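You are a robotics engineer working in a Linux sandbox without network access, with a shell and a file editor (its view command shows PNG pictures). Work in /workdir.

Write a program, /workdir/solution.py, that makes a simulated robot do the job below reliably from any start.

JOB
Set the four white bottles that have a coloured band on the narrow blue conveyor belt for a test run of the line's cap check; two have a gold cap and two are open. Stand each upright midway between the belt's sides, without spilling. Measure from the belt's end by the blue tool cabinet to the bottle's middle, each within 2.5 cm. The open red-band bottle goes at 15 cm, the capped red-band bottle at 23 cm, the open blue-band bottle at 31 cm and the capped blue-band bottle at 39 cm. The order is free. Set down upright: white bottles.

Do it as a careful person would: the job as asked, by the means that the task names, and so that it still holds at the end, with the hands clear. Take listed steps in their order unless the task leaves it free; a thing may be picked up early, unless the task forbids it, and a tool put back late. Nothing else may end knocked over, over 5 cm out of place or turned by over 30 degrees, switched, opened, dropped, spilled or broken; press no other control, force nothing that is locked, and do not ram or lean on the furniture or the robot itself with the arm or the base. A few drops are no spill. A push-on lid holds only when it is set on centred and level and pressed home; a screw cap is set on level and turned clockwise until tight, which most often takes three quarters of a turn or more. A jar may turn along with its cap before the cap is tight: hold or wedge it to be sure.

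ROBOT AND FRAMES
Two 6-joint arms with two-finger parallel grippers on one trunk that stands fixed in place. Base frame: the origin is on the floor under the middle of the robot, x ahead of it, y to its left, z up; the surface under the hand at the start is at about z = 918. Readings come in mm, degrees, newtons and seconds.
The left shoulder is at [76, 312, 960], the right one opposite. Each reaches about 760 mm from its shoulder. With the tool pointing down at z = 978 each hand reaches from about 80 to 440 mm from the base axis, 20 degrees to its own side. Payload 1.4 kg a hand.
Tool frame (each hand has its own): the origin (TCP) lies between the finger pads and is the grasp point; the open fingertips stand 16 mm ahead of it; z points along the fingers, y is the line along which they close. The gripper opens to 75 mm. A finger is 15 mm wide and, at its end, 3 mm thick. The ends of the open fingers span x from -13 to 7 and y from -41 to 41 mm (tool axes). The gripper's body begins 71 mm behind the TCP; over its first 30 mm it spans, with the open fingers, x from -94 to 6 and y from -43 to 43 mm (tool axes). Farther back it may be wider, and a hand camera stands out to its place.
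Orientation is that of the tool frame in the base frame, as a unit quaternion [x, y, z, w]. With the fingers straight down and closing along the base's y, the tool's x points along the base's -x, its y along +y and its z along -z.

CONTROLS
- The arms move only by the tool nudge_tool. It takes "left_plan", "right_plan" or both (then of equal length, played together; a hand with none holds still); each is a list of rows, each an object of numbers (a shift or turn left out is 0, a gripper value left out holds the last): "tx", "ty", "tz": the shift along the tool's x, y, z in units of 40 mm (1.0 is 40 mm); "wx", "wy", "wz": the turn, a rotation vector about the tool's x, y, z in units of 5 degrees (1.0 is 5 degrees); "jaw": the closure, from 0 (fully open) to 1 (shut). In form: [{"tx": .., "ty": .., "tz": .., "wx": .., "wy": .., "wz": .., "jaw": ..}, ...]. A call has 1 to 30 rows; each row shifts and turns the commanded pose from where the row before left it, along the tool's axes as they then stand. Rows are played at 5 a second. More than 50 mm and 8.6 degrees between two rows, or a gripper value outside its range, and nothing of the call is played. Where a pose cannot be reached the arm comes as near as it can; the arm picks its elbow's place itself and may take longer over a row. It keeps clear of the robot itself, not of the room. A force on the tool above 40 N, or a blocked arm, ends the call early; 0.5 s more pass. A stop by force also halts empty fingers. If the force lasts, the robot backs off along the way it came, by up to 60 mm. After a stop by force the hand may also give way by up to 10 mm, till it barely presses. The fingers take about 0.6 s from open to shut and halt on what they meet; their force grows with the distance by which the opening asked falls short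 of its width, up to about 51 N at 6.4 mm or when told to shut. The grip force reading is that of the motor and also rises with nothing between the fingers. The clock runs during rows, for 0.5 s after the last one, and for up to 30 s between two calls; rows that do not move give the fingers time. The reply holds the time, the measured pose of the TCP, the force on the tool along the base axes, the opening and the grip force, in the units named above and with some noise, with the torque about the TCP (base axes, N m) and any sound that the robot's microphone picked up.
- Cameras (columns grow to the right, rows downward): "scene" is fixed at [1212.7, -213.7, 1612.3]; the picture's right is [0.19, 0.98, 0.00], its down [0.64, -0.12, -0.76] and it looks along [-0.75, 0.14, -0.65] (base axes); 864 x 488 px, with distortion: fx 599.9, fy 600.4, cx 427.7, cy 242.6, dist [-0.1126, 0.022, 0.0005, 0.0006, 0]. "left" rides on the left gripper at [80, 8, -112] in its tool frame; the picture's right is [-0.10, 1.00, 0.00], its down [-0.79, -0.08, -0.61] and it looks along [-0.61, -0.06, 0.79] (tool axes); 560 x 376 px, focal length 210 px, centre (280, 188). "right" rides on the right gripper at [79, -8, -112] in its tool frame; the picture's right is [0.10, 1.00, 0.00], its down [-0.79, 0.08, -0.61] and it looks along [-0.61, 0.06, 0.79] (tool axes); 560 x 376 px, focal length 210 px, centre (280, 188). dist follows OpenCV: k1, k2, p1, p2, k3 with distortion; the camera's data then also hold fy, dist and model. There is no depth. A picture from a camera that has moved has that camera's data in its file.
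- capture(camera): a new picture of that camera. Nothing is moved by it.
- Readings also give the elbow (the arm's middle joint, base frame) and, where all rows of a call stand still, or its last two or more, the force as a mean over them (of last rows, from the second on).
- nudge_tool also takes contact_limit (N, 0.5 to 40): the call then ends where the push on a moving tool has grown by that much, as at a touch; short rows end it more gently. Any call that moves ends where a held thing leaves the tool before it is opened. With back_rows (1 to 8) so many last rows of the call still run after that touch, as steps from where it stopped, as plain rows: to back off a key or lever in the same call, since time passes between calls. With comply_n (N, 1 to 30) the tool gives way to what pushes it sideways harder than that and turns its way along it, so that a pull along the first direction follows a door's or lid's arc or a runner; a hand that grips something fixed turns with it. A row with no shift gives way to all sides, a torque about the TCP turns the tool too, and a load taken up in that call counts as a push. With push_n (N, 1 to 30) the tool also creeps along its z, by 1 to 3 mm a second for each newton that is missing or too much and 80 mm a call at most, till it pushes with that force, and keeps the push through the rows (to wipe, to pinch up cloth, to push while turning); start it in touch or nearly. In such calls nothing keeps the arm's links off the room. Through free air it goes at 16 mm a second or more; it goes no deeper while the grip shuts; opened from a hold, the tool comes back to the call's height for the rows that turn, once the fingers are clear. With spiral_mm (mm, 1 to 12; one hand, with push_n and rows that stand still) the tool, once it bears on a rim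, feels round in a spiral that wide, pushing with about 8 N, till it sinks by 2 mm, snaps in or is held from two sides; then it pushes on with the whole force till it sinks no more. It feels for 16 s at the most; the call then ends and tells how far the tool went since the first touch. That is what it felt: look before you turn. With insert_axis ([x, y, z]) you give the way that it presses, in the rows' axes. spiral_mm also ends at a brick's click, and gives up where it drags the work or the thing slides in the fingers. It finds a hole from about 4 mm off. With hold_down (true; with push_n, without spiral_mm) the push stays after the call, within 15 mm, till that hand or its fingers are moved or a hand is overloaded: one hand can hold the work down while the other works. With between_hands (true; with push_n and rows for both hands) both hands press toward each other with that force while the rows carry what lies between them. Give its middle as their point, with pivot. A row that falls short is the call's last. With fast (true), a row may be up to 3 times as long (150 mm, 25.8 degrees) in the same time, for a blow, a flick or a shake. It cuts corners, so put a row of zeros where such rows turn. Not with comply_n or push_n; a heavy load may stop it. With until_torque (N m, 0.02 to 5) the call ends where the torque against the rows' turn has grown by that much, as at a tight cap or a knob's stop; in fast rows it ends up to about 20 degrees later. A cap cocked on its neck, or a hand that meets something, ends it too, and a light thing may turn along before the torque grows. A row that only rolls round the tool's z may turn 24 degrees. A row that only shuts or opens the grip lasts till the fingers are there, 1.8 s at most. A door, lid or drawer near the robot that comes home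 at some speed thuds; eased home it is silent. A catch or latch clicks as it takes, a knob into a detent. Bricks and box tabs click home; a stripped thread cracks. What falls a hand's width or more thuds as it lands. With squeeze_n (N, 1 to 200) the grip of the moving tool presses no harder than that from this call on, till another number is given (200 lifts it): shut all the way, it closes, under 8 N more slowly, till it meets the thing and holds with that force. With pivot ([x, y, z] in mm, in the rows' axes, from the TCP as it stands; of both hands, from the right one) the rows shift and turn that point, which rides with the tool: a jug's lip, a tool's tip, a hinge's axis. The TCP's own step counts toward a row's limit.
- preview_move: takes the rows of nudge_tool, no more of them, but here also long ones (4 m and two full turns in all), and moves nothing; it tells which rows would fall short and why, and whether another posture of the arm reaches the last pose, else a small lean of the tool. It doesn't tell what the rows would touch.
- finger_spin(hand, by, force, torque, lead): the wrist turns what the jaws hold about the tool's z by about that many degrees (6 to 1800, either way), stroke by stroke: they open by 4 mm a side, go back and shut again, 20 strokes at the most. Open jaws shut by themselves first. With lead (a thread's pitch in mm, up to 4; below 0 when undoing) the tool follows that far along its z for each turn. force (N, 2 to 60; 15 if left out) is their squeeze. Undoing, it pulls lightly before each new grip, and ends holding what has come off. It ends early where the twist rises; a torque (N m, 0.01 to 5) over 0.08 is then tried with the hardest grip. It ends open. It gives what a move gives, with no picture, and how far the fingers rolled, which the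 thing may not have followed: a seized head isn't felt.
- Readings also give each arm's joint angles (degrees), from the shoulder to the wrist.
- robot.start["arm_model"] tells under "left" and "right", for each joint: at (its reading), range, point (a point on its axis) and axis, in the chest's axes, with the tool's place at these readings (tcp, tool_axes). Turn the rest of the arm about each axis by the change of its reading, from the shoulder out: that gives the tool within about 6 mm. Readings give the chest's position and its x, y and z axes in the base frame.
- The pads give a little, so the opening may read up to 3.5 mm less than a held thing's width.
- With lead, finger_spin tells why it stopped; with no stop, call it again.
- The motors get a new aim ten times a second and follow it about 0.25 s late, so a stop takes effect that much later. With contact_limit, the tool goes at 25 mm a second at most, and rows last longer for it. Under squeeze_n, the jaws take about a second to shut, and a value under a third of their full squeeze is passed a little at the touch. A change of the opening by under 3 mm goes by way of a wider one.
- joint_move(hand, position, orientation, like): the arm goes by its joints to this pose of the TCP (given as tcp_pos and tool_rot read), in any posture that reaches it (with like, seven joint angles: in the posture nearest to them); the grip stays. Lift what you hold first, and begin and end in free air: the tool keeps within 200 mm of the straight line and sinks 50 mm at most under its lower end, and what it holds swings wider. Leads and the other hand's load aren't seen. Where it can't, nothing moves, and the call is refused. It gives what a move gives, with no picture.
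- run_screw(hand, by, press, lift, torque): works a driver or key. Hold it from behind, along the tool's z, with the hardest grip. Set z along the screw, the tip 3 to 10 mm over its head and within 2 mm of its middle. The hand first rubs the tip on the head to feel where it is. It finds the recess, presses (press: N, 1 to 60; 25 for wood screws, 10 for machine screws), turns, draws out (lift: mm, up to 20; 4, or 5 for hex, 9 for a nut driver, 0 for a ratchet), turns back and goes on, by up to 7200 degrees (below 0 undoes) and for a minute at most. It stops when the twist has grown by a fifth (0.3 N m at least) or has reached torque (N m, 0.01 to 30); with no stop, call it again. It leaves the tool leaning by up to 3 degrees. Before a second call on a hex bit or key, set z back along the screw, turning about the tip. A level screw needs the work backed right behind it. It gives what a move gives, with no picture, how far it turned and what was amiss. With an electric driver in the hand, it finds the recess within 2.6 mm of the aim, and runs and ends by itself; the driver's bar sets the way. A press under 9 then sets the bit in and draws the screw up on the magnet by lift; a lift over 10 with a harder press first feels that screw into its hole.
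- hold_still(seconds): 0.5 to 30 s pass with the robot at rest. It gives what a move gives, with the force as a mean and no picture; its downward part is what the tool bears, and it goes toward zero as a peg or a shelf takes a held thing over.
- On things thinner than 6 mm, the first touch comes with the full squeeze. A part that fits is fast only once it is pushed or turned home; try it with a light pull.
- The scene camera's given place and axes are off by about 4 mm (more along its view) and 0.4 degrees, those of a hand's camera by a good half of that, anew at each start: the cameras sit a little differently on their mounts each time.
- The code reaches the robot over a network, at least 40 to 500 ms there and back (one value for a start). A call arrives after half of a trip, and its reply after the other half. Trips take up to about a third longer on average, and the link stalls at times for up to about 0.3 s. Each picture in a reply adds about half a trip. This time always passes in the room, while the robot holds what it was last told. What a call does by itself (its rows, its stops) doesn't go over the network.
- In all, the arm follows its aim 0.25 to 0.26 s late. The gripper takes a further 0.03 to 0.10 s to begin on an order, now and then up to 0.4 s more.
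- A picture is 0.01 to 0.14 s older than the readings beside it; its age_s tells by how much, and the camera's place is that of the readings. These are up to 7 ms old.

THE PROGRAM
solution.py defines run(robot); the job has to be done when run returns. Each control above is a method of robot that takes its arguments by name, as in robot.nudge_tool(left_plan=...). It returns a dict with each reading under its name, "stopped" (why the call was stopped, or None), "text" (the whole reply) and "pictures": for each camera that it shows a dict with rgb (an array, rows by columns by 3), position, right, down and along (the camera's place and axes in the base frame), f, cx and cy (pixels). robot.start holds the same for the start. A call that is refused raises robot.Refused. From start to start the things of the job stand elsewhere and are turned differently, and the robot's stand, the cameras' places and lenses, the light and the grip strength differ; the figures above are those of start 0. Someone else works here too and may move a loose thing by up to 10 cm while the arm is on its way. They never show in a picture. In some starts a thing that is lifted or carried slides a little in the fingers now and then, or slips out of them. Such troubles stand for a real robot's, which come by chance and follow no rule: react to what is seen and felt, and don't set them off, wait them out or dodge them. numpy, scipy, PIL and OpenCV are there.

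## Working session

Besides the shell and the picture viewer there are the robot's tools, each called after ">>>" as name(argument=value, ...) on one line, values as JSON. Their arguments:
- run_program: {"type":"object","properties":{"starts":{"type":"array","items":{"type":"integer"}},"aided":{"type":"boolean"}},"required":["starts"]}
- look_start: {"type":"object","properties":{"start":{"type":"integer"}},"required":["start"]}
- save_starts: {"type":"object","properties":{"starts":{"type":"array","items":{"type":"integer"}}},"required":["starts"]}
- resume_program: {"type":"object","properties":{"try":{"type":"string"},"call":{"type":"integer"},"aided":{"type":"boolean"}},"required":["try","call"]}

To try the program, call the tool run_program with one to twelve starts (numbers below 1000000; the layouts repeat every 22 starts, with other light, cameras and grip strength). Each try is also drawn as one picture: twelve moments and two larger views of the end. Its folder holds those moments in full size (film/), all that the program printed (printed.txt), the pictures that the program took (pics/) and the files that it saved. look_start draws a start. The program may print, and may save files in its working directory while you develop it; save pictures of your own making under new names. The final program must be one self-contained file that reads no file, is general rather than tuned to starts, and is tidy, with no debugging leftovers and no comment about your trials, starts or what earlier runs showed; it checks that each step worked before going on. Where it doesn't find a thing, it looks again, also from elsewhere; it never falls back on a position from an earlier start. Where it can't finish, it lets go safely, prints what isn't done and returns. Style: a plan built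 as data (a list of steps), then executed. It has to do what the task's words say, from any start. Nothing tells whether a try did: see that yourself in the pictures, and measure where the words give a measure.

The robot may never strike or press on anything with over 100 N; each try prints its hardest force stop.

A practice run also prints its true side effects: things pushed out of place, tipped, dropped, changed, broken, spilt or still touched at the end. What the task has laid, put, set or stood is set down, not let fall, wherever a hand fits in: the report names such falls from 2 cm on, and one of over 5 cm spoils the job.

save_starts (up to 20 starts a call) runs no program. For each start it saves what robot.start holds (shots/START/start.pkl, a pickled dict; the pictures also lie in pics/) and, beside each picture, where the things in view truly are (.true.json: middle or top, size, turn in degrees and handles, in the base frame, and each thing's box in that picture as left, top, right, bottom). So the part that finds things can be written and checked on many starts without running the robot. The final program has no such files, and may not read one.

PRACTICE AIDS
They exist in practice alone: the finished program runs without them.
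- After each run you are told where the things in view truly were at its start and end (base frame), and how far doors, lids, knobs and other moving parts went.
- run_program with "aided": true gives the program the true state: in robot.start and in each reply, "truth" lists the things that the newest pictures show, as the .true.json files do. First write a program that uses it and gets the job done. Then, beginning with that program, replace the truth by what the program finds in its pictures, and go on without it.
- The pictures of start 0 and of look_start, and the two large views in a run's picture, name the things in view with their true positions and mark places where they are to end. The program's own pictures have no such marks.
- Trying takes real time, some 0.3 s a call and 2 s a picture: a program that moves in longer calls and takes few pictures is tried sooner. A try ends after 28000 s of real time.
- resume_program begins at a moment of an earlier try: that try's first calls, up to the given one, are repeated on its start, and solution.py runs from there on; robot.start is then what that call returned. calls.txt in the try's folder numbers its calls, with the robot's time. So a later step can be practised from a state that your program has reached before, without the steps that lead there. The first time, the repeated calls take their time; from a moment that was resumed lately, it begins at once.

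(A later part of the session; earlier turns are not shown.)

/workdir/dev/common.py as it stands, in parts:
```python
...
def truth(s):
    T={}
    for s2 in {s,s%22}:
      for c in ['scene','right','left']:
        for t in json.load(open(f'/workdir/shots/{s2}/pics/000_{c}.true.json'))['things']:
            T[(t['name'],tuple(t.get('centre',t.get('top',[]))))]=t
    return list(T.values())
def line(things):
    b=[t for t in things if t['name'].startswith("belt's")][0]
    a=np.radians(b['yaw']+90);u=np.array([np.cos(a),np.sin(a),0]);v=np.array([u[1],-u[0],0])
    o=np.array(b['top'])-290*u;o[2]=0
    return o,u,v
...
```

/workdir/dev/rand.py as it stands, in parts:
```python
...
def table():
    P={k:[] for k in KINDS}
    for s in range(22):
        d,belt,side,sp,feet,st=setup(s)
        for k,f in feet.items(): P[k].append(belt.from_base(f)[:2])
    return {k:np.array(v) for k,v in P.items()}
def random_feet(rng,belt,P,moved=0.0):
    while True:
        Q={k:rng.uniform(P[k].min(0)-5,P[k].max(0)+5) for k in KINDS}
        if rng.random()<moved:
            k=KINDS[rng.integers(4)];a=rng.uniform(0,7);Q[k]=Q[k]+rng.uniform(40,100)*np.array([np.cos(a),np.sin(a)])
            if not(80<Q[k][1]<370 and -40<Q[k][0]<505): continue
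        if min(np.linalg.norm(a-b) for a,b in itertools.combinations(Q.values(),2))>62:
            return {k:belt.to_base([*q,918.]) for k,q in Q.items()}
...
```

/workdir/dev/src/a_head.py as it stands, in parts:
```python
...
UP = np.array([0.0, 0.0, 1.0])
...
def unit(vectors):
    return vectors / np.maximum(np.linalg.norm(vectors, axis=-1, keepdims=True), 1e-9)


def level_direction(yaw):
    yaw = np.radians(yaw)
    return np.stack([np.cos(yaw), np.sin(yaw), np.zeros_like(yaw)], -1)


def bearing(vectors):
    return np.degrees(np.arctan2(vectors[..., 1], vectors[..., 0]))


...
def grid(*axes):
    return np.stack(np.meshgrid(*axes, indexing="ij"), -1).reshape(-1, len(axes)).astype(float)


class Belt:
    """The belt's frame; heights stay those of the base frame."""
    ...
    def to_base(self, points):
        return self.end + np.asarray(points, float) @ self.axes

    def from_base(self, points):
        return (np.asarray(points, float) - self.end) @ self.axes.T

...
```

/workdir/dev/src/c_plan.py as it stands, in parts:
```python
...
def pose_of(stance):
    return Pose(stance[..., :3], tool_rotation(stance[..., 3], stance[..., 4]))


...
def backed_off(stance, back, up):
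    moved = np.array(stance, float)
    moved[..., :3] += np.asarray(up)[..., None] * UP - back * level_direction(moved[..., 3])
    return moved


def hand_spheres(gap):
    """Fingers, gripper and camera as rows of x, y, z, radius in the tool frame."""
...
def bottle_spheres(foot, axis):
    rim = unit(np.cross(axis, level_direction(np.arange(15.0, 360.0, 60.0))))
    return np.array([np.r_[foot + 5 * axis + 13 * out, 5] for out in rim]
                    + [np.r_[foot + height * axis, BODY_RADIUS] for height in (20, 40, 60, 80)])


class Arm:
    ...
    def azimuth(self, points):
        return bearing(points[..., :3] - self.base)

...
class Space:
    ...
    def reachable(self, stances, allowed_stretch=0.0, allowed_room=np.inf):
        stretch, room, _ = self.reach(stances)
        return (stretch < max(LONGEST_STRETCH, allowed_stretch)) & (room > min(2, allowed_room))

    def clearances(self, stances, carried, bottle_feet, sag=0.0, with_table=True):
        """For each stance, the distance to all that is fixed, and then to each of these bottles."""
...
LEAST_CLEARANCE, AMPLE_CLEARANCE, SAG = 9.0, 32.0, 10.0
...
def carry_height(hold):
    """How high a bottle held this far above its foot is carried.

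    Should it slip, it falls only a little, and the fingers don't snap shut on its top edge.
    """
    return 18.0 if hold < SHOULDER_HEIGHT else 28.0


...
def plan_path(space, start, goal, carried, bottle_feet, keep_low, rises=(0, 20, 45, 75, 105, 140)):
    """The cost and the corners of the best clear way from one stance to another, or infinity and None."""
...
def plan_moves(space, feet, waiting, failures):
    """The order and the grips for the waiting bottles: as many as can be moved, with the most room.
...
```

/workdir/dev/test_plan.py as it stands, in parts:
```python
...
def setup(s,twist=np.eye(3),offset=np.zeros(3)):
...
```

```bash
cd /workdir; cat dev/src/b_vision.py
```

```text
# ---------------------------------------------------------------- pictures

class View:
    """A picture with its camera, and colour measures that don't depend on the light."""

    def __init__(self, picture):
        self.rgb = np.asarray(picture["rgb"], np.uint8)
        self.position = np.array(picture["position"], float)
        self.axes = np.array([picture["right"], picture["down"], picture["along"]], float)
        self.focal = np.array([picture["f"], picture.get("fy", picture["f"])], float)
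        self.centre = np.array([picture["cx"], picture["cy"]], float) - 0.5
        self.distortion = picture.get("dist")
        rgb = self.rgb.astype(np.float32)
        plain = rgb[(rgb.min(-1) > 40) & (rgb.max(-1) < 245)]
        if len(plain) > 1000:                                   # most of the room is grey
            rgb /= np.median(plain / plain.mean(-1, keepdims=True), axis=0)
        r, g, b = np.moveaxis(rgb, -1, 0)
        self.white, self.bright = rgb.min(-1), rgb.max(-1)
        self.tint = {"red": (r - np.maximum(g, b)) / (self.bright + 20),
                     "blue": (b - r) / (self.bright + 20)}
        self.belt = np.maximum(np.minimum(b - r, 2.2 * (g - r)), 0)
        self.belt_mask = ((self.belt > 0.25 * self.bright + 8) & (self.bright > 70)
                          & (g - r > 0.5 * (b - r))).astype(np.float32)

    def project(self, points):
        """Pixels of base-frame points; NaN for those that the lens cannot show."""
        local = (points - self.position) @ self.axes.T
        xy = local[..., :2] / np.where(local[..., 2:] > 5, local[..., 2:], np.nan)
        if self.distortion is not None:
            k1, k2, p1, p2, k3 = self.distortion
            x, y = xy[..., 0], xy[..., 1]
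            r2 = x * x + y * y
            gain = np.where(r2 < 2, 1 + r2 * (k1 + r2 * (k2 + r2 * k3)), np.nan)
            xy = np.stack([x * gain + 2 * p1 * x * y + p2 * (r2 + 2 * x * x),
                           y * gain + p1 * (r2 + 2 * y * y) + 2 * p2 * x * y], -1)
        return xy * self.focal + self.centre

    def rays(self, pixels):
        """Base-frame directions in which these pixels look."""
        xy = (pixels - self.centre) / self.focal
        if self.distortion is not None:
            xy = cv2.undistortPoints(xy.reshape(-1, 1, 2), np.eye(3), np.array(self.distortion)).reshape(xy.shape)
        return np.concatenate([xy, np.ones_like(xy[..., :1])], -1) @ self.axes

    @staticmethod
    def sample(channel, pixels):
        """Values of a channel at these pixels; NaN outside the picture."""
        pixels = np.nan_to_num(pixels, nan=-9.0)
        return ndimage.map_coordinates(channel, [pixels[..., 1], pixels[..., 0]], order=1, cval=np.nan)

    def rotate(self, rotation, pivot):
        self.axes = self.axes @ rotation.T
        self.position = pivot + rotation @ (self.position - pivot)


def mean_seen(values, default=0.0):
    """Mean over the last axis of what lies inside the picture."""
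    count = np.isfinite(values).sum(-1)
    return np.where(count > 0, np.nansum(values, -1) / np.maximum(count, 1), default)


def room_rotation(view, belt_yaw, spread, hidden=None):
    """The small turn that lines up the picture's straight edges with the room's three axes.

    It is looked for within some three times `spread` degrees. Edges inside the outline of
    the points `hidden`, a hand's own, are left out.
    """
    found = cv2.createLineSegmentDetector().detect(cv2.cvtColor(view.rgb, cv2.COLOR_RGB2GRAY))[0]
    if found is None:
        return np.eye(3)
    ends = found.reshape(-1, 2, 2).astype(float)
    length = np.linalg.norm(ends[:, 0] - ends[:, 1], axis=1)
    keep = length > 14
    if hidden is not None:
        outline = view.project(hidden)
        outline = cv2.convexHull(outline[np.isfinite(outline).all(1)].astype(np.float32))
        keep &= [cv2.pointPolygonTest(outline, tuple(middle), True) < -4 for middle in ends.mean(1)]
    rays, length = view.rays(ends[keep]), length[keep]
    normals = unit(np.cross(rays[:, 0], rays[:, 1]))
    room = Belt(np.zeros(3), belt_yaw).axes
    steps = np.arange(-np.floor(3 * spread), 3 * spread + 0.1, 1.0)
    guesses = grid(steps, steps, steps)
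    misfit = np.abs(room @ turn(guesses) @ normals.T).min(1)
    support = np.exp(-(misfit / 0.015) ** 2) @ length - 25 * (guesses ** 2).sum(1) / spread ** 2
    rotation = turn(guesses[support.argmax()])
    for scale in (0.02, 0.015, 0.01, 0.01, 0.008, 0.008):
        turned = normals @ rotation.T
        axis = room[np.abs(turned @ room.T).argmin(1)]
        residual = (turned * axis).sum(1)
        slope = np.radians(np.cross(turned, axis))
        weight = np.minimum(length, 100) ** 2 / (1 + (residual / scale) ** 2) ** 2 / 0.3 ** 2
        normal_matrix = slope.T @ (slope * weight[:, None]) + np.eye(3) / spread ** 2
        gradient = slope.T @ (weight * residual) + turn_of(rotation) / spread ** 2
        rotation = turn(-np.linalg.solve(normal_matrix, gradient)) @ rotation
    return rotation


def find_edges(view, channel, points, tangents, falling, reach, signed=True):
    """Where `channel` drops most steeply across an expected edge, towards `falling`.

    Gives the edge's normals in the picture, the offsets along them and the contrast found.
    """
    pixels = view.project(points)
    normals = unit(view.project(points + tangents) - pixels)[:, ::-1] * [1, -1]
    normals *= np.sign(((view.project(points + falling) - pixels) * normals).sum(1))[:, None]
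    offsets = np.arange(-reach - 2.0, reach + 2.1, 0.5)
    profiles = view.sample(channel, pixels[:, None] + offsets[:, None] * normals[:, None])
    drop = np.nan_to_num(profiles[:, :-4] - profiles[:, 4:])
    drop = np.where(np.reshape(signed, (-1, 1)), drop, np.abs(drop))
    offsets = offsets[2:-2]
    best = (drop * np.exp(-0.5 * (offsets / (1.5 * reach)) ** 2))[:, 2:-2].argmax(1) + 2
    before, peak, after = (drop[np.arange(len(drop)), best + k] for k in (-2, 0, 2))
    shift = np.clip(0.5 * (after - before) / np.maximum(2 * peak - before - after, 1e-6), -1, 1)
    return np.nan_to_num(normals), offsets[best] + shift, np.maximum(peak, 0)


def robust_step(slopes, offsets, weights, state, spread, scale):
    """Least-squares change of `state` that outliers don't pull on; `spread` is its prior."""
    step, prior = np.zeros(len(state)), 1 / np.square(spread)
    for width in (3 * scale, 2 * scale, scale, scale):
        trust = weights / (1 + ((offsets - slopes @ step) / width) ** 2) ** 2
        normal_matrix = slopes.T @ (slopes * trust[:, None]) + np.diag(prior)
        step = np.linalg.solve(normal_matrix, slopes.T @ (trust * offsets) - prior * state)
    return step, offsets - slopes @ step, np.sqrt(np.diag(np.linalg.inv(normal_matrix)))


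def pixel_slopes(view, points, normals, motions):
    """How far each edge point moves along its normal for each of these small motions."""
    pixels = view.project(points)
    return np.nan_to_num(np.stack([((view.project(points + 0.1 * motion) - pixels) * normals).sum(1) / 0.1
                                   for motion in motions], 1))


# ---------------------------------------------------------------- bottles in a picture

Sighting = namedtuple("Sighting", "colour gold foot axis quality height_doubt")
LEAST_TINT = {"red": 0.03, "blue": 0.22}                        # light in the shade is bluish


def on_bottle(view, feet, axes, spots):
    """Points (height, radius, angle from the side that faces the camera) on bottles."""
    feet, axes = np.broadcast_arrays(np.atleast_2d(feet), np.atleast_2d(axes))
    side = unit(np.cross(axes, view.position - feet))
    front = np.cross(side, axes)
    height, radius, angle = spots[:, 0], spots[:, 1], np.radians(spots[:, 2])
    local = np.stack([radius * np.cos(angle), radius * np.sin(angle), height], 1)
    return feet[:, None] + local @ np.stack([front, side, axes], 1)


def band_scores(view, colour, feet, axes):
    """How much the picture looks like a bottle with a band of this colour at each of these poses."""
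    def pixels(heights, radius, angles):
        return view.project(on_bottle(view, feet, axes, grid(heights, [radius], angles)))

    def tint(where):
        return mean_seen(view.sample(view.tint[colour], where))

    def darker_than_paper(where):
        return np.clip((1 - mean_seen(view.sample(view.white, where), 255) / (paper + 1)) / 0.35, 0, 1)

    band = pixels([BAND[0] + 2.5, BAND[1] - 2.5], BODY_RADIUS, [-52, -24, 0, 24, 52])
    upper = pixels([BAND[1] + 4, LABEL[1] - 5], BODY_RADIUS, [-45, 0, 45])
    lower = pixels([BAND[0] - 5], BODY_RADIUS, [-45, 0, 45])
    beside = pixels([np.mean(BAND)], BODY_RADIUS + 5, [-90, 90])
    glass = pixels([LABEL[1] + 5], BODY_RADIUS - 1.5, [-35, 0, 35])
    paper = mean_seen(view.sample(view.white, upper))
    contrast = tint(band) - 0.5 * tint(upper) - 0.35 * tint(lower) - 0.15 * tint(beside)
    return contrast * darker_than_paper(band) * darker_than_paper(glass) * np.isfinite(band).all((1, 2))


def gold_share(view, foot, axis):
    """From 0 for a dark open neck to 1 for a bright cap."""
    def median(channel, spots):
        values = view.sample(channel, view.project(on_bottle(view, foot, axis, spots)))
        return np.median(values[np.isfinite(values)]) if np.isfinite(values).any() else np.nan

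    top = median(view.white, grid([85, 88, 91], [NECK_RADIUS], [-40, -20, 0, 20, 40]))
    paper = median(view.white, grid([44, 54, 63], [BODY_RADIUS], [-40, -20, 0, 20, 40]))
    return float(np.nan_to_num(np.clip((top / (paper + 1) - 0.28) / 0.2, 0, 1), nan=0.5))


def bottle_edges(view, foot, axis, capped):
    """The edges of label and band and the bottle's outline, as find_edges takes them."""
    camera_range = np.linalg.norm(np.cross(axis, view.position - foot))
    rings = grid(LABEL + BAND, [BODY_RADIUS], np.linspace(-62, 62, 15))
    darker_above = np.isin(rings[:, 0], (LABEL[1], BAND[0]))
    top_radius = CAP_RADIUS if capped else NECK_RADIUS
    outline = np.vstack([grid([11, 16, 21, 27, 30, 33, 36, 43, 49, 55, 61], [BODY_RADIUS], [-1, 1]),
                         grid([84, 87, 90], [top_radius], [-1, 1])])
    outline[:, 2] *= np.degrees(np.arccos(np.minimum(outline[:, 1] / camera_range, 1)))
    dark_inside = ((outline[:, 0] > BAND[0]) & (outline[:, 0] < BAND[1])) | (outline[:, 1] == NECK_RADIUS)
    spots = np.vstack([rings, outline])
    tangent = np.vstack([np.tile([0, 0, 3.0], (len(rings), 1)), np.tile([1.0, 0, 0], (len(outline), 1))])
    falling = np.vstack([np.outer(np.where(darker_above, 1, -1), [1.0, 0, 0]),
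                         np.tile([0, -1.0, 0], (len(outline), 1))])
    points, along, across = (on_bottle(view, foot, axis, spots + d)[0] for d in (0, tangent, falling))
    return points, along - points, across - points, np.r_[np.ones(len(rings), bool), dark_inside], len(rings)


def fit_bottle(view, colour, foot, axis, level, height_spread, tilt_spread):
    """Refine a bottle's pose on its edges. Its foot is expected at `level`, give or take the spread."""
    first_middle, first_axis = np.r_[foot[:2], level] + 40 * axis, axis
    sideways = unit(np.cross(axis, view.position - foot))
    tilt_axes = np.array([sideways, np.cross(sideways, axis)])
    spread = np.array([30, 30, height_spread, tilt_spread, tilt_spread, 0.3])
    state = np.array([0, 0, foot[2] - level, 0, 0, 0])          # shift, tilt, glare of the white
    pixels_per_mm = view.focal[0] / np.linalg.norm(first_middle - view.position)
    for reach_mm in (4.0, 3.0, 2.0, 1.5, 1.5):
        capped = gold_share(view, foot, axis) > 0.5
        points, tangents, falling, signed, on_rings = bottle_edges(view, foot, axis, capped)
        reach = max(1.5, round(2 * reach_mm * pixels_per_mm) / 2)
        normals, offsets, contrast = find_edges(view, view.white, points, tangents, falling, reach, signed)
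        strength = np.clip(contrast / (0.6 * np.percentile(contrast, 75) + 5), 0, 1) ** 2
        arms = points - (first_middle + state[:3])
        motions = list(np.eye(3)) + [np.radians(np.cross(about, arms)) for about in tilt_axes]
        slopes = np.column_stack([pixel_slopes(view, points, normals, motions), signed])
        step, residuals, doubt = robust_step(slopes, offsets - state[5] * signed, strength / 0.5 ** 2,
                                             state, spread, reach / 3)
        state += step
        axis = turn(state[3:5] @ tilt_axes) @ first_axis
        foot = first_middle + state[:3] - 40 * axis
    agreeing = (np.abs(residuals) < 0.6 + 0.2 * pixels_per_mm) & (strength > 0.2)
    return Sighting(colour, gold_share(view, foot, axis), foot, axis, agreeing[:on_rings].mean(), doubt[2])


def bottles_in(view, feet, axes=UP, height_spread=0.1, tilt_spread=0.01):
    """The banded bottles that the picture shows at any of these poses, the clearest first."""
    lifts = np.array([0.0, -height_spread, height_spread] if height_spread > 1 else [0.0])
    levels = np.tile(feet[:, 2], len(lifts))
    axes = np.tile(np.broadcast_to(axes, feet.shape), (len(lifts), 1))
    feet = np.vstack([feet + lift * UP for lift in lifts])
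    middles = on_bottle(view, feet, axes, np.array([[np.mean(BAND), BODY_RADIUS, 0]]))[:, 0]
    sightings = []
    for colour, tint in view.tint.items():
        nearby = np.flatnonzero(view.sample(cv2.dilate(tint, np.ones((7, 7))), view.project(middles))
                                > LEAST_TINT[colour])
        if not len(nearby):
            continue
        scores = band_scores(view, colour, feet[nearby], axes[nearby])
        rays = unit(middles[nearby] - view.position)
        for _ in range(5):
            best = scores.argmax()
            if scores[best] < 0.13:
                break
            index = nearby[best]
            sighting = fit_bottle(view, colour, feet[index], axes[index], levels[index], height_spread, tilt_spread)
            if sighting.quality > 0.4:
                sightings.append(sighting)
            off_ray = np.linalg.norm(np.cross(middles[index] - view.position, rays), axis=1)
            scores[off_ray < 15] = 0
    distinct = []
    for sighting in sorted(sightings, key=lambda s: -s.quality):
        if all(np.linalg.norm(sighting.foot - other.foot) > 25 for other in distinct):
            distinct.append(sighting)
    return distinct


# ---------------------------------------------------------------- the belt in a picture

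BELT_FLANK = 1.5                # how much of its thickness the belt shows on the side that faces a camera


def find_belt_line(view):
    """The strip of belt colour as wide as the belt, as a frame whose end is not yet known."""
    floor = grid(np.arange(100, 1200, 4), np.arange(-1100, 1100, 4), [BELT_Z])
    blue = floor[view.sample(view.belt_mask, view.project(floor)) > 0.5]
    strip = np.r_[np.full(7, -1.0), np.ones(14), np.full(7, -1.0)]
    best_count, best = 700, None                                # 700 cells are 20 cm of belt
    for yaw in np.arange(-175.0, -5.0, 0.5):
        counts, borders = np.histogram(blue @ level_direction(yaw + 90), np.arange(200, 1200, 4))
        response = np.convolve(counts, strip, "same")
        if response.max() > best_count:
            best_count = response.max()
            best = Belt(borders[response.argmax()] * level_direction(yaw + 90), yaw)
    return best


def fit_belt(view, belt, along, yaw_spread=0.01):
    """The frame that fits the belt's two sides at the places `along`; None if too little of them is seen."""
    spots = grid(along, [-BELT_HALF_WIDTH, BELT_HALF_WIDTH], [BELT_Z])
    facing = spots[:, 1] * (belt.from_base(view.position)[1] - spots[:, 1]) > 0
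    spots[facing, 2] -= BELT_FLANK
    state, middle = np.zeros(3), np.mean(along)                 # across, yaw, glare
    spread = np.array([20.0, yaw_spread, 0.3])
    motions = [belt.axes[1], np.radians(middle - spots[:, :1]) * belt.axes[1]]
    outward = np.sign(spots[:, 1:2]) * belt.axes[1]
    for reach in (16.0, 6.0, 3.0, 2.5):
        points = belt.to_base(spots) + state[0] * motions[0] + state[1] * motions[1]
        normals, offsets, contrast = find_edges(view, view.belt, points, belt.axes[0], outward, reach)
        strength = np.clip(contrast / (0.6 * np.percentile(contrast, 90) + 10), 0, 1) ** 2
        slopes = np.column_stack([pixel_slopes(view, points, normals, motions), np.ones(len(points))])
        step, residuals, _ = robust_step(slopes, offsets - state[2], strength / 0.5 ** 2, state, spread, reach / 4)
        state += step
    if ((np.abs(residuals) < 1.0) & (strength > 0.25)).sum() < 14:
        return None
    return Belt(belt.to_base([0.0, state[0] + np.radians(state[1]) * middle, 0.0]), belt.yaw + state[1])


def find_belt_end(view, belt):
    """How far along this frame the end roller lies, and whether the picture really shows that end."""
    along = np.arange(-1200.0, 1200.0, 1.0)
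    lanes = view.project(belt.to_base(grid(along, np.linspace(-20, 20, 9), [BELT_Z]))).reshape(len(along), -1, 2)
    blue = np.nan_to_num(view.sample(view.belt_mask, lanes)) > 0.5
    covered = ndimage.binary_opening(blue.sum(1) >= 3, np.ones(8))
    if not covered.any():
        return 0.0, False
    pieces = ndimage.label(ndimage.binary_closing(covered, np.ones(160)) | covered)[0]
    first = np.flatnonzero(pieces == np.bincount(pieces[covered]).argmax())[0]
    camera = belt.from_base(view.position)
    slope = min(np.arctan2(camera[2] - BELT_Z, camera[0] - along[first]), 1.3)  # the ray grazes the roller
    shown = np.isfinite(view.sample(view.belt, lanes[max(first - 5, 0)])).all()
    return along[first] + ROLLER_RADIUS * np.tan(slope / 2), shown


def belt_in(view):
    """The belt's frame as this picture alone shows it, or None, and whether it shows the belt's end."""
    line = find_belt_line(view)
    fit = line and fit_belt(view, line.shifted(find_belt_end(view, line)[0]), np.arange(0, 900, 8), yaw_spread=1)
    if not fit:
        return None, False
    along, shown = find_belt_end(view, fit)
    return fit.shifted(along), shown
```

```bash
cd /workdir; cat dev/src/d_hand.py; cat dev/src/z_debug.py; cat dev/rand.py; cat dev/test_plan.py; cat dev/common.py; cat dev/sub.py
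```

```text
# ---------------------------------------------------------------- moving the hand

class Setback(Exception):
    """A step didn't work out, so the robot has to look again and plan anew."""


class NoWay(Setback):
    """The hand can't get to a stance without touching something."""


BRISK, CAREFUL, SLOW = 26.0, 14.0, 6.0                  # the most that one row shifts the hand
ROW_KEYS = ("tx", "ty", "tz", "wx", "wy", "wz")
REST = [{"tx": 0.0}]


class Hand:
    """One arm. Its pose is the motors' reading, corrected by what its camera shows of the room."""

    def __init__(self, robot, side):
        self.robot, self.side, self.reply = robot, side, robot.start
        self.arm = Arm(robot.start, side)
        self.twist, self.twist_spread = np.eye(3), 3.0
        self.offset, self.offset_spread = np.zeros(3), 20.0
        self.command = position, rotation = self.reading
        self.camera_mount = (robot.start["pictures"][side]["position"] - position) @ rotation

    @property
    def reading(self):
        return Pose(np.array(self.reply[f"{self.side}_tcp_pos"], float),
                    Rotation.from_quat(self.reply[f"{self.side}_tool_rot"]).as_matrix())

    @property
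    def pose(self):
        return Pose(self.reading.position - self.offset, self.reading.rotation @ self.twist)

    @property
    def stance(self):
        return stance_of(self.pose)

    @property
    def gap(self):
        return self.reply[f"{self.side}_finger_gap"]

    def spheres(self):
        """The hand and the arm as they stand now."""
        return np.vstack([placed_spheres(hand_spheres(self.gap), self.pose), self.arm.solve(self.reading)[2]])

    def play(self, rows, **options):
        self.reply = self.robot.nudge_tool(**{f"{self.side}_plan": rows}, **options)
        if self.reply["stopped"] or any("out of reach" in name for name in self.reply):
            self.command = self.reading                 # the robot goes on from where it has got to
        if self.reply["stopped"]:
            raise Setback(f"the move was stopped ({self.reply['stopped']})")

    def drive(self, command, pace):
        """Take the commanded pose to a new one, starting and ending gently.

        Near full stretch the elbow has much farther to go than the hand, and then it sets the pace.
        """
        shift = command.position - self.command.position
        rotation = turn_of(self.command.rotation.T @ command.rotation)
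        way = np.linspace(0, 1, 51)[:, None]
        poses = Pose(self.command.position + way * shift, self.command.rotation @ turn(way * rotation))
        elbow_steps = np.linalg.norm(np.diff(self.arm.solve(poses)[2][:, ELBOW], axis=0), axis=-1)
        efforts = np.maximum(1.5 * elbow_steps, max(np.linalg.norm(shift), 5 * np.linalg.norm(rotation), 0.1) / 50)
        count = int(np.clip(np.ceil(1.5 * efforts.sum() / pace), 2, 28))
        eased = (1 - np.cos(np.linspace(0, np.pi, count + 1))) / 2
        shares = np.interp(eased * efforts.sum(), np.r_[0, efforts.cumsum()], way[:, 0])
        rows = []
        for done, share in zip(shares, np.diff(shares)):
            local_shift = shift @ self.command.rotation @ turn(done * rotation)
            rows.append(dict(zip(ROW_KEYS, (share * np.r_[local_shift / 40, rotation / 5]).tolist())))
        self.command = command
        self.play(rows + REST * 2)

    def move(self, stance, pace):
        """Go straight to a stance, allowing for the way the soft arm now trails its command."""
        goal, now = pose_of(stance), self.pose
        position = self.command.position + goal.position - now.position
        rotation = goal.rotation @ now.rotation.T @ self.command.rotation
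        beyond_reach = max(self.arm.solve(Pose(position, rotation))[0] - LONGEST_STRETCH - 2, 0)
        self.drive(Pose(position - beyond_reach * level_direction(self.arm.azimuth(position)), rotation), pace)
        lag = self.reading.position - self.command.position
        if np.hypot(*lag[:2]) > 30 or lag[2] > 25:
            self.shift(lag, SLOW)
            raise Setback("something holds the hand back")

    def shift(self, offset, pace):
        self.drive(Pose(self.command.position + offset, self.command.rotation), pace)

    def rise(self, height, steepest):
        """Go straight up; the wrist can't keep the fingers steep as it does."""
        x, y, _, yaw, pitch = self.stance
        self.move(np.array([x, y, height, yaw, min(pitch, steepest)]), CAREFUL)

    def settle(self, stance, tolerance):
        """Correct the command until the readings show the hand in this stance."""
        for _ in range(5):
            error = self.stance - stance
            if np.hypot(*error[:2]) < tolerance and abs(error[2]) < 2 * tolerance and np.abs(error[3:]).max() < 1.5:
                return
            self.move(stance, SLOW)

    def open_to(self, gap):
        self.play([{"jaw": 1 - gap / FULL_GAP}] + REST * 3)

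    def shut(self):
        self.play([{"jaw": 1.0}] + REST * 3, squeeze_n=30)

    def view(self, belt_yaw):
        """A new picture of the hand's camera; the room's straight edges tell how the hand truly points."""
        for _ in range(4):
            view = View(self.robot.capture(camera=self.side)["pictures"][self.side])
            position, rotation = self.reading
            if np.linalg.norm(view.position - position - rotation @ self.camera_mount) < 3:
                break
            self.play(REST * 4)                         # the arm was still swinging
        view.rotate(rotation @ self.twist @ rotation.T, position)
        view.position -= self.offset
        own_points = placed_spheres(hand_spheres(self.gap + 8), self.pose)[:, :3]
        correction = room_rotation(view, belt_yaw, self.twist_spread, own_points)
        view.rotate(correction, self.pose.position)
        self.twist, self.twist_spread = rotation.T @ correction @ rotation @ self.twist, 1.0
        return view

    def correct(self, error, view=None):
        """Things whose places are known appear shifted by `error` from this hand."""
        self.offset = self.offset + error
        if view:
            view.position -= error

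    def locate(self, errors, doubts, view):
        """Correct the hand's place by the shifts, each as sure as `doubts` says, of several known things."""
        error = np.zeros(3)
        for width in np.array([4.0, 2.5, 1.5]) * self.offset_spread:    # a thing that was moved drops out
            trust = 1 / (1 + (np.linalg.norm((errors - error)[:, :2], axis=1, keepdims=True) / width) ** 4)
            weights = trust / doubts ** 2
            error = (weights * errors).sum(0) / (weights.sum(0) + 1 / (self.offset_spread * np.array([1, 1, 0.3])) ** 2)
        self.correct(error, view)
        self.offset_spread = 6.0
        return error


# ======== development only
import functools, time, pickle
np.set_printoptions(precision=1, suppress=True, linewidth=220)
_LOG = []
def _k(kind): return kind.colour[0] + 'oc'[int(kind.capped)]
def _wrap(cls, name, show):
    f = getattr(cls, name)
    @functools.wraps(f)
    def g(self, *a, **k):
        r = f(self, *a, **k)
        t = show(self, r, *a)
        if t: _P(name, t)
        return r
    setattr(cls, name, g)
_F = open('trace.txt', 'w')
def _P(*a):
    print(*a, file=_F); _F.flush()
_S = {'n': 0}
def _truth(job):
    T = _S.get('truth') or []
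    return [(t['name'][0], np.array(t['centre']), t.get('tilt')) for t in T if t['name'] in ('reject bottle', 'sample bottle')]
def _terr(job, foot):
    T = _truth(job)
    if not T or 'belt' not in _S: return ''
    p = job.belt.from_base(foot + 46.3 * UP)
    n, c, tilt = min(T, key=lambda t: np.linalg.norm(_S['belt'].from_base(t[1]) - p))
    return f" e{p - _S['belt'].from_base(c)}" + (f" tilt{tilt}" if tilt else '')
class _Robot:
    def __init__(s, r): s.r = r; s.start = r.start; s.Refused = r.Refused
    def __getattr__(s, n):
        def f(**k):
            rep = getattr(s.r, n)(**k); _S['n'] += 1
            if n == 'capture': _S['truth'] = (rep.get('truth') or []) + (_S.get('last') or []); _S['last'] = rep.get('truth') if k['camera'] == 'scene' else None
            for t in rep.get('truth') or []:
                if t['name'].startswith("belt's"): _S['belt'] = Belt(np.array(t['top']) - 290 * level_direction(t['yaw'] + 90.), t['yaw'] + 90.)
            _LOG.append((_S['n'], n, k, {a: b for a, b in rep.items() if a not in ('pictures', 'text')}))
            if rep.get('stopped'): _P('  STOPPED', _S['n'], rep['stopped'])
            if any('out of reach' in a for a in rep): _P('  REACH', _S['n'], [b for a, b in rep.items() if 'out of reach' in a])
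            extra = [l for l in rep['text'].split('\n') if not l.startswith(('left', 'right', 't:', 'chest'))]
            if n != 'capture' and extra: _P('  TEXT', _S['n'], [e[:150] for e in extra if not e.startswith('truth')])
            return rep
        return f
def _drive(h, r, c, pace):
    j = _S['job']
    return f"#{_S['n']} t{h.reply['t']} at {(j.belt or Belt([0, 0], 0)).from_base(h.stance[:3])} {h.stance[3:]} lag {(h.reading.position - h.command.position) @ (j.belt or Belt([0, 0], 0)).axes.T} {turn_of(h.command.rotation.T @ h.reading.rotation)} gap {h.gap}" + (f" foot {j.belt.from_base(j.held_foot())}" if j.held else '')
_wrap(Hand, 'drive', _drive)
_wrap(Hand, 'locate', lambda h, r, e, d, v: f"{r @ _S['job'].belt.axes.T} of " + ' '.join(f"{a @ _S['job'].belt.axes.T}" + 'H' * int(np.isinf(b[2])) for a, b in zip(e, d)))
_wrap(Hand, 'correct', lambda h, r, e, v=None: f"{e @ _S['job'].belt.axes.T}" if _S['step'] in ('set_down', 'free_hand') else '')
_wrap(Hand, 'shut', lambda h, r: f"gap {h.gap}")
_wrap(Hand, 'view', lambda h, r, y: f"#{_S['n']} twist {turn_of(h.twist)} offset {h.offset}")
_wrap(Job, 'standing_bottles', lambda j, r, v, s: ('S ' if s < 1 else 'H ') + ' | '.join(f"{_k(k)} {j.belt.from_base(g.foot)} q{g.quality:.1f} g{g.gold:.1f} d{g.height_doubt:.1f}{_terr(j, g.foot)}" for k, g in r.items()))
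_wrap(Job, 'check_grip', lambda j, r, v: f"foot_t {j.held.foot} h {-j.held.foot @ j.held.axis:.1f} pitch {j.stance_for(np.zeros(3), np.array(0.))[4]:.1f} axis {np.degrees((j.hand.pose.rotation @ j.held.axis)[:2])} at {j.belt.from_base(j.held_foot())}{_terr(j, j.held_foot())}")
_fb, _fe = fit_belt, find_belt_end
def fit_belt(view, belt, *a, **k):
    r = _fb(view, belt, *a, **k); _P('  fit_belt', r and f'{belt.from_base(r.end)[1]:.1f} {r.end[:2]} {r.yaw:.2f}'); return r
def find_belt_end(view, belt):
    r = _fe(view, belt); _P('  end', round(r[0], 1), r[1], belt.shifted(r[0]).end[:2]); return r
_ex = execute
def execute(job, plan):
    _S['job'] = job
    for step in plan:
        m = step.arguments and step.arguments[0]; _S['step'] = step.action.__name__
        _P('==', step.action.__name__, *([_k(m.kind), m.grip[:2], m.pick, m.place, m.spot] if m and step.action.__name__ == 'approach' else []))
        try: _ex(job, [step])
        except Setback as e: _P('!! SETBACK', e); raise
_run = run
def run(robot):
    t0 = time.process_time()
    try: _run(_Robot(robot))
    finally:
        pickle.dump(_LOG, open('log.pkl', 'wb')); print('calls', _S['n'], 'cpu', round(time.process_time() - t0))
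import sys;sys.path.insert(0,'/workdir/dev')
from test_plan import *
KINDS=list(GOALS)
def table():
    P={k:[] for k in KINDS}
    for s in range(22):
        d,belt,side,sp,feet,st=setup(s)
        for k,f in feet.items(): P[k].append(belt.from_base(f)[:2])
    return {k:np.array(v) for k,v in P.items()}
def random_feet(rng,belt,P,moved=0.0):
    while True:
        Q={k:rng.uniform(P[k].min(0)-5,P[k].max(0)+5) for k in KINDS}
        if rng.random()<moved:
            k=KINDS[rng.integers(4)];a=rng.uniform(0,7);Q[k]=Q[k]+rng.uniform(40,100)*np.array([np.cos(a),np.sin(a)])
            if not(80<Q[k][1]<370 and -40<Q[k][0]<505): continue
        if min(np.linalg.norm(a-b) for a,b in itertools.combinations(Q.values(),2))>62:
            return {k:belt.to_base([*q,918.]) for k,q in Q.items()}
if __name__=='__main__':
    P=table()
    for k,v in P.items(): print(k,len(v),v.min(0),v.max(0))
    for s in (0,2,3,19,4,8,5,6,13):
        d,belt,side,sp,feet,st=setup(s);print(s,side,belt.from_base(sp.arm.base)[:2],min(np.linalg.norm(a-b) for a,b in itertools.combinations(feet.values(),2)).round())
import sys,time;sys.path.insert(0,'/workdir/dev')
from common import *
exec(''.join(open(f'/workdir/dev/src/{n}.py').read() for n in('a_head','b_vision','c_plan')))
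np.set_printoptions(precision=0)
def setup(s,twist=np.eye(3),offset=np.zeros(3)):
    d=load(s);T=truth(s);o,u,v=line(T);tb=tbottles(T);belt=Belt(o,bearing(u))
    arms={h:Arm(d,h) for h in('left','right')}
    side=min(arms,key=lambda h:np.linalg.norm(arms[h].base-belt.to_base([270,0,920])))
    other='left' if side=='right' else 'right'
    P=lambda h:Pose(np.array(d[h+'_tcp_pos']),Rotation.from_quat(d[h+'_tool_rot']).as_matrix())
    osph=np.vstack([placed_spheres(hand_spheres(75),P(other)),arms[other].solve(P(other))[2]])
    feet={Kind(*k):np.array([c[0],c[1],918.]) for k,c in tb.items()}
    return d,belt,side,Space(belt,arms[side],offset,twist,osph),feet,stance_of(P(side))
if __name__=='__main__':
  for s in [int(a) for a in sys.argv[1:]] or range(22):
    d,belt,side,sp,feet,st=setup(s);t0=time.time()
    moves=plan_moves(sp,feet,list(feet),Counter());t1=time.time()-t0
    print(s,side,'start',st,'base',belt.from_base(sp.arm.base)[:2],len(feet),len(moves),'%.1fs'%t1)
    for m in moves:
        others=[f for k,f in feet.items() if k!=m.kind]
        a,b=backed_off([m.pick,m.place],0,carry_height(m.grip.height))
        pos,R=pose_of(m.pick);car=np.vstack([hand_spheres(35),bottle_spheres(R.T@(feet[m.kind]-pos),R.T@UP)])
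        t0=time.time();w=plan_path(sp,a,b,car,others,True)[1];t1=time.time()-t0
        print('   ',m.kind.colour[0]+'oc'[m.kind.capped],belt.from_base(feet[m.kind])[:2],'grip',m.grip[:2],'pitch',m.pick[4],'yaw',round(m.pick[3]-sp.arm.azimuth(m.pick)),round(m.place[3]-sp.arm.azimuth(m.place)),'aim',round(m.spot[0]-GOALS[m.kind]),'stretch',round(float(sp.reach(m.place)[0])),'clr',sp.clearances(m.pick,hand_spheres(56),others).min().round(),sp.clearances(m.place,hand_spheres(56),others).min().round(),'carry',None if w is None else round(w[:,2].max()-m.pick[2]),'%.1fs'%t1)
        feet[m.kind]=belt.to_base(m.spot)
import pickle,json,sys,numpy as np,cv2
from scipy.spatial.transform import Rotation as Ro
np.set_printoptions(precision=1,suppress=True,linewidth=200)
def load(s): return pickle.load(open(f'/workdir/shots/{s}/start.pkl','rb'))
def truth(s):
    T={}
    for s2 in {s,s%22}:
      for c in ['scene','right','left']:
        for t in json.load(open(f'/workdir/shots/{s2}/pics/000_{c}.true.json'))['things']:
            T[(t['name'],tuple(t.get('centre',t.get('top',[]))))]=t
    return list(T.values())
def line(things):
    b=[t for t in things if t['name'].startswith("belt's")][0]
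    a=np.radians(b['yaw']+90);u=np.array([np.cos(a),np.sin(a),0]);v=np.array([u[1],-u[0],0])
    o=np.array(b['top'])-290*u;o[2]=0
    return o,u,v
def tbottles(things):
    out={}
    caps=[t['centre'] for t in things if t['name']=='gold cap']
    for t in things:
        if t['name'] in('reject bottle','sample bottle'):
            c=np.array(t['centre']);cap=any(np.linalg.norm(c-k)<48 for k in caps)
            out[('red' if t['name'][0]=='r' else 'blue',cap)]=c
    return out
def proj(p,X):
    C=np.array([p['right'],p['down'],p['along']]);Y=(np.asarray(X,float)-p['position'])@C.T
    x,y=Y[...,0]/Y[...,2],Y[...,1]/Y[...,2]
    if 'dist' in p:
        k1,k2,p1,p2,k3=p['dist'];r=x*x+y*y;g=1+r*(k1+r*(k2+r*k3))
        x,y=x*g+2*p1*x*y+p2*(r+2*x*x),y*g+p1*(r+2*y*y)+2*p2*x*y
    return np.stack([p['f']*x+p['cx']-.5,p.get('fy',p['f'])*y+p['cy']-.5],-1)
def corrected(p,tcp,R):
    q=dict(p)
    for k in('right','down','along'): q[k]=R@p[k]
    q['position']=np.array(tcp)+R@(p['position']-np.array(tcp));return q
def sub(p,*pairs):
    p='/workdir/dev/src/'+p+'.py';s=open(p).read()
    for a,b in pairs:
        assert s.count(a)==1,(p,a,s.count(a))
        s=s.replace(a,b)
    open(p,'w').write(s)
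```

```bash
cd /workdir; nproc; cat > dev/rand2.py <<'EOF'
import sys;sys.path.insert(0,'/workdir/dev')
from rand import *
from multiprocessing import Pool
P=table()
def one(i):
    rng=np.random.default_rng(i);s=i%22
    d,belt,side,sp,feet,st=setup(s)
    feet=random_feet(rng,belt,P,float(sys.argv[2]));f0={k:belt.from_base(f)[:2].round() for k,f in feet.items()}
    moves=plan_moves(sp,feet,list(feet),Counter())
    out=[]
    for m in moves:
        others=[f for k,f in feet.items() if k!=m.kind]
        a,b=backed_off([m.pick,m.place],0,carry_height(m.grip.height))
        pos,R=pose_of(m.pick);car=np.vstack([hand_spheres(35),bottle_spheres(R.T@(feet[m.kind]-pos),R.T@UP)])
        w=plan_path(sp,a,b,car,others,True)[1]
        out.append((m.kind.colour[0]+'oc'[m.kind.capped],m.grip[:2],None if w is None else round(w[:,2].max()-a[2])))
        feet[m.kind]=belt.to_base(m.spot)
    return i,s,f0,out
if __name__=='__main__':
    with Pool(4) as p: R=p.map(one,range(int(sys.argv[1])),chunksize=2)
    H=Counter(o[2] for r in R for o in r[3]);print(sorted(H.items(),key=str));print(Counter(len(r[3]) for r in R));print(Counter(o[1] for r in R for o in r[3]))
    for i,s,f0,out in R:
        if len(out)<4 or any(o[2] is None or o[2]>25 for o in out): print(i,s,[tuple(map(int,v)) for v in f0.values()],out)
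EOF
export OMP_NUM_THREADS=1 OPENBLAS_NUM_THREADS=1; time python dev/rand2.py 132 0
```

```text
2
[(2, 526), (20, 2)]
Counter({4: 132})
Counter({(50, 3): 272, (59, 2): 215, (85, 0): 33, (85, -5): 8})
real	3m31.141s
user	6m51.140s
sys	0m3.261s
```

>>> look_start(start=13)

```text
t: 0.0
left_tcp_pos: [238.6, 461.4, 1034.4]
left_tool_rot: [-0.002, 1.0, 0.001, 0.004]
left_ft_force: [0.3, 0.0, -0.2]
left_wrist_torque: [0.0, 0.01, -0.03]
left_finger_gap: 75.2
left_grasp_force: 0.2
left_joint angles: [-36.1, 1.3, 0.0, 90.7, 87.5, 89.7, -35.9]
left_elbow: [80.3, 313.7, 1223.1]
right_tcp_pos: [396.4, -300.8, 884.2]
right_tool_rot: [-0.003, 1.0, -0.003, -0.001]
right_ft_force: [-0.1, 1.0, -0.5]
right_wrist_torque: [-0.04, 0.05, 0.01]
right_finger_gap: 75.0
right_grasp_force: 0.1
right_joint angles: [0.1, 26.7, 0.0, 93.4, 59.9, 90.4, -0.3]
right_elbow: [198.2, -299.8, 1194.9]
chest position: [0.1, 0.2, 960.0]
chest axes: [[1.0, 0.0, 0.0], [0.0, 1.0, 0.0], [0.0, 0.0, 1.0]]
pictures: runs/026_start13/pics/000_scene.png, runs/026_start13/pics/000_right.png, runs/026_start13/pics/000_left.png
```

View /workdir/runs/026_start13/pics/000_scene.png

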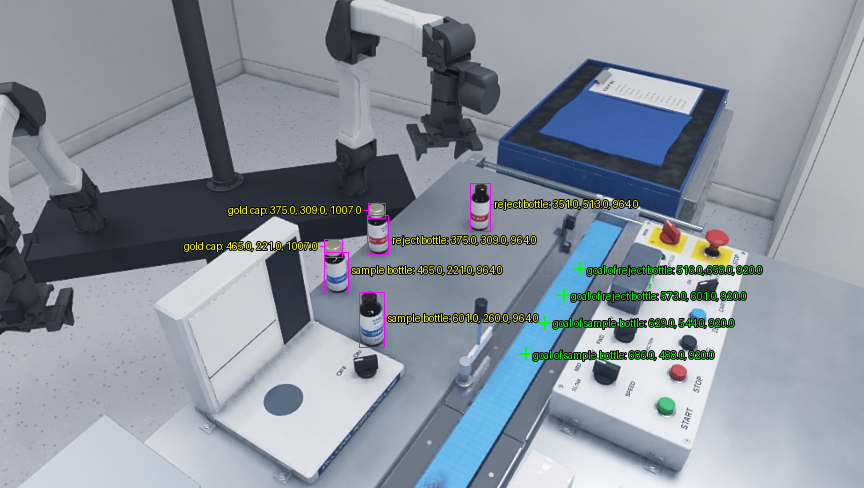

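```bash
cd /workdir; ls runs | tail -30; python - <<'EOF'
import sys;sys.path.insert(0,'dev')
from test_plan import *
for s in (13,0):
    T=truth(s);o,u,v=line(T);b=Belt(o,bearing(u))
    for t in T:
        c=t.get('centre',t.get('top'))
        print(s,t['name'],b.from_base(c) if c else None,t.get('size'),'top' if 'top' in t else '')
EOF
```

```text
018_start5
019_start5
020_start113
020_start116
020_start117
020_start121
020_start123
020_start129
021_start110
021_start111
021_start112
021_start114
021_start115
021_start118
021_start119
021_start120
022_start122
022_start124
022_start125
022_start126
022_start127
022_start128
023_start130
023_start131
023_start135
023_start138
023_start145
023_start151
024_start135
026_start13
13 sample bottle [492. 221. 964.] [35.0, 35.0, 93.0] 
13 belt's tail end [290.  -0. 920.] [56.0, 340.0] top
13 sample bottle [423. 345. 964.] [35.0, 35.0, 93.0] 
13 reject bottle [297. 346. 964.] [35.0, 35.0, 93.0] 
13 reject bottle [136. 219. 964.] [35.0, 35.0, 93.0] 
13 gold cap [ 297.  346. 1007.] [28.0, 28.0, 15.0] 
13 gold cap [ 423.  345. 1007.] [28.0, 28.0, 15.0] 
0 sample bottle [482. 184. 964.] [35.0, 35.0, 93.0] 
0 belt's tail end [290.   0. 920.] [56.0, 340.0] top
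0 sample bottle [315. 328. 964.] [35.0, 35.0, 93.0] 
0 reject bottle [257. 286. 964.] [35.0, 35.0, 93.0] 
0 reject bottle [208. 135. 964.] [35.0, 35.0, 93.0] 
0 stop gate [456.  58. 981.] None 
0 gold cap [ 315.  328. 1007.] [28.0, 28.0, 15.0] 
0 gold cap [ 257.  286. 1007.] [28.0, 28.0, 15.0] 
0 inspection lamp switch [562. 180. 951.] None 
0 speed dial [ 425. -125.  986.] None 
0 direction switch [ 335. -125.  986.] None 
0 microfibre cloth [-499.  131.  893.] None 
0 white carton [ 630. -110.  938.] [60.0, 122.0, 40.0] 
0 stop button [ 370. -213.  982.] None 
0 jog button [ 305. -213.  982.] None 
0 counter reset button [ 240. -213.  982.] None 
```

```bash
cd /workdir; cat > dev/vis.py <<'EOF'
import sys;sys.path.insert(0,'/workdir/dev')
from rand import *
P=table()
MASK=cv2.imread('/workdir/dev/handmask.png',0)>0
def cam(d,side,stance):
    p=d['pictures'][side];R0=Rotation.from_quat(d[side+'_tool_rot']).as_matrix();t0=np.array(d[side+'_tcp_pos'])
    pos,R=pose_of(stance)
    return pos+R@(R0.T@(p['position']-t0)),np.array([p['right'],p['down'],p['along']])@R0@R.T
def seen(c,A,foot,others):
    side=unit(np.cross(UP,c-foot));front=np.cross(side,UP)
    g=grid([20,31,45],[-50,0,50]);pts=foot+17.5*(np.outer(np.cos(np.radians(g[:,1])),front)+np.outer(np.sin(np.radians(g[:,1])),side))+g[:,:1]*UP
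    L=(pts-c)@A.T
    if (L[:,2]<10).any(): return False
    px=L[:,:2]/L[:,2:]*210+[280,188]
    if (px<3).any() or (px>[556,372]).any(): return False
    if MASK[px[:,1].astype(int),px[:,0].astype(int)].any(): return False
    if np.linalg.norm(foot-c)>620: return False
    t=np.linspace(0,1,120)[:,None,None];Q=pts+t*(c-pts)
    hid=np.zeros(len(pts),bool)
    for o in others:
        r=np.hypot(*(Q-o)[...,:2].transpose(2,0,1));h=Q[...,2]-o[2]
        hid|=(((r<17.5)&(h<76))|((r<14)&(h<96))).any(0)
    return hid.mean()<0.2
def radial(sp,belt,u,v,radius,height,pitch,swing=0,turn_=0):
    az=sp.arm.azimuth(belt.to_base([u,v,0]))
    return np.r_[(sp.arm.base+radius*level_direction(az+swing))[:2],height,az+turn_,pitch]
S={s:setup(s) for s in (0,2,3,19,4,8,5,6,13)}
def cases(n,moved):
    rng=np.random.default_rng(1)
    return [(s,random_feet(rng,S[s][1],P,moved)) for s in S for _ in range(n)]
def vis_of(C,make):
    out=[];cams={}
    for s in S:
        d,belt,side,sp,feet,st=S[s];stance=make(sp,belt)
        ok=sp.reachable(stance) and sp.clearances(stance,hand_spheres(75),[],SAG).min()>20
        cams[s]=cam(d,side,stance) if ok else None
    for s,feet in C:
        out.append([cams[s] is not None and seen(*cams[s],f,[g for j,g in feet.items() if j!=k]) for k,f in feet.items()])
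    return np.array(out),[s for s in S if cams[s] is None]
if __name__=='__main__':
    print(MASK.shape,MASK.mean())
    C=cases(60,0.5)
    OLD=((260, 220, 190, 1130, 52), (80, 220, 220, 1130, 52), (450, 200, 240, 1140, 52),(150, 80, 360, 1130, 52), (400, 80, 360, 1130, 52))
    acc=np.zeros((len(C),4),bool)
    for l in OLD:
        V,bad=vis_of(C,lambda sp,b:radial(sp,b,*l));acc|=V
        print(l,bad,'%.3f'%V.all(1).mean(),'%.3f'%acc.all(1).mean(),np.round(100*acc.mean(0)))
EOF
export OMP_NUM_THREADS=1; python dev/vis.py
```

```text
(376, 560) 0.15245060790273557
(260, 220, 190, 1130, 52) [] 0.556 0.556 [71. 94. 90. 95.]
(80, 220, 220, 1130, 52) [] 0.274 0.717 [86. 96. 92. 96.]
(450, 200, 240, 1140, 52) [6] 0.169 0.776 [89. 96. 95. 96.]
(150, 80, 360, 1130, 52) [] 0.013 0.859 [95. 97. 97. 96.]
(400, 80, 360, 1130, 52) [] 0.009 0.876 [96. 97. 98. 96.]
```

```bash
cd /workdir; cat > dev/vis2.py <<'EOF'
import sys;sys.path.insert(0,'/workdir/dev')
from vis import *
import pickle
from multiprocessing import Pool
def facing(sp,belt,u,v,radius,swing,height,pitch):
    t=belt.to_base([u,v,0]);p=sp.arm.base+radius*level_direction(sp.arm.azimuth(t)+swing)
    return np.r_[p[:2],height,bearing(t-p) if swing else sp.arm.azimuth(t),pitch]
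C=cases(30,0.5)
OLD=[(260, 220, 190,0, 1130, 52), (80, 220, 220,0, 1130, 52), (450, 200, 240,0, 1140, 52),(150, 80, 360,0, 1130, 52), (400, 80, 360,0, 1130, 52)]
cands=OLD+[(u,v,r,sw,h,52) for u,v in((260,200),(130,180),(390,180)) for r in(220,290) for sw in(-50,-35,-20,20,35,50) for h in(1130,1170)]+[(260,200,r,0,h,p) for r in (200,260) for h in (1170,1200) for p in (45,52)]
def one(l): return vis_of(C,lambda sp,b:facing(sp,b,*l))
if __name__=='__main__':
    with Pool(2) as p: R=p.map(one,cands)
    pickle.dump((cands,R),open('/workdir/dev/vis2.pkl','wb'))
    for first in ([0],[0,1,2],[0,1,2,3,4]):
        acc=np.any([R[i][0] for i in first],0);print(first,acc.all(1).mean())
        for _ in range(5):
            sc=np.array([(acc|r[0]).all(1).mean() for r in R]);i=sc.argmax();acc|=R[i][0];print('   ',cands[i],R[i][1],'%.3f'%sc[i])
EOF
export OMP_NUM_THREADS=1; time python dev/vis2.py
```

```text
[0] 0.5703703703703704
    (400, 80, 360, 0, 1130, 52) [] 0.848
    (130, 180, 290, 20, 1130, 52) [4, 13] 0.930
    (390, 180, 220, -20, 1130, 52) [5, 6] 0.963
    (390, 180, 290, -20, 1130, 52) [0, 2, 3, 19, 8, 5, 6] 0.970
    (450, 200, 240, 0, 1140, 52) [6] 0.974
[0, 1, 2] 0.7925925925925926
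    (130, 180, 290, 20, 1130, 52) [4, 13] 0.919
    (400, 80, 360, 0, 1130, 52) [] 0.948
    (390, 180, 220, -20, 1130, 52) [5, 6] 0.970
    (130, 180, 220, 20, 1130, 52) [13] 0.974
    (130, 180, 290, -20, 1130, 52) [4, 6, 13] 0.978
[0, 1, 2, 3, 4] 0.9111111111111111
    (130, 180, 290, 20, 1130, 52) [4, 13] 0.956
    (390, 180, 220, -20, 1130, 52) [5, 6] 0.970
    (130, 180, 220, 20, 1130, 52) [13] 0.974
    (130, 180, 290, -20, 1130, 52) [4, 6, 13] 0.978
    (390, 180, 290, -20, 1130, 52) [0, 2, 3, 19, 8, 5, 6] 0.981
real	0m2.529s
user	0m3.608s
sys	0m0.088s
```

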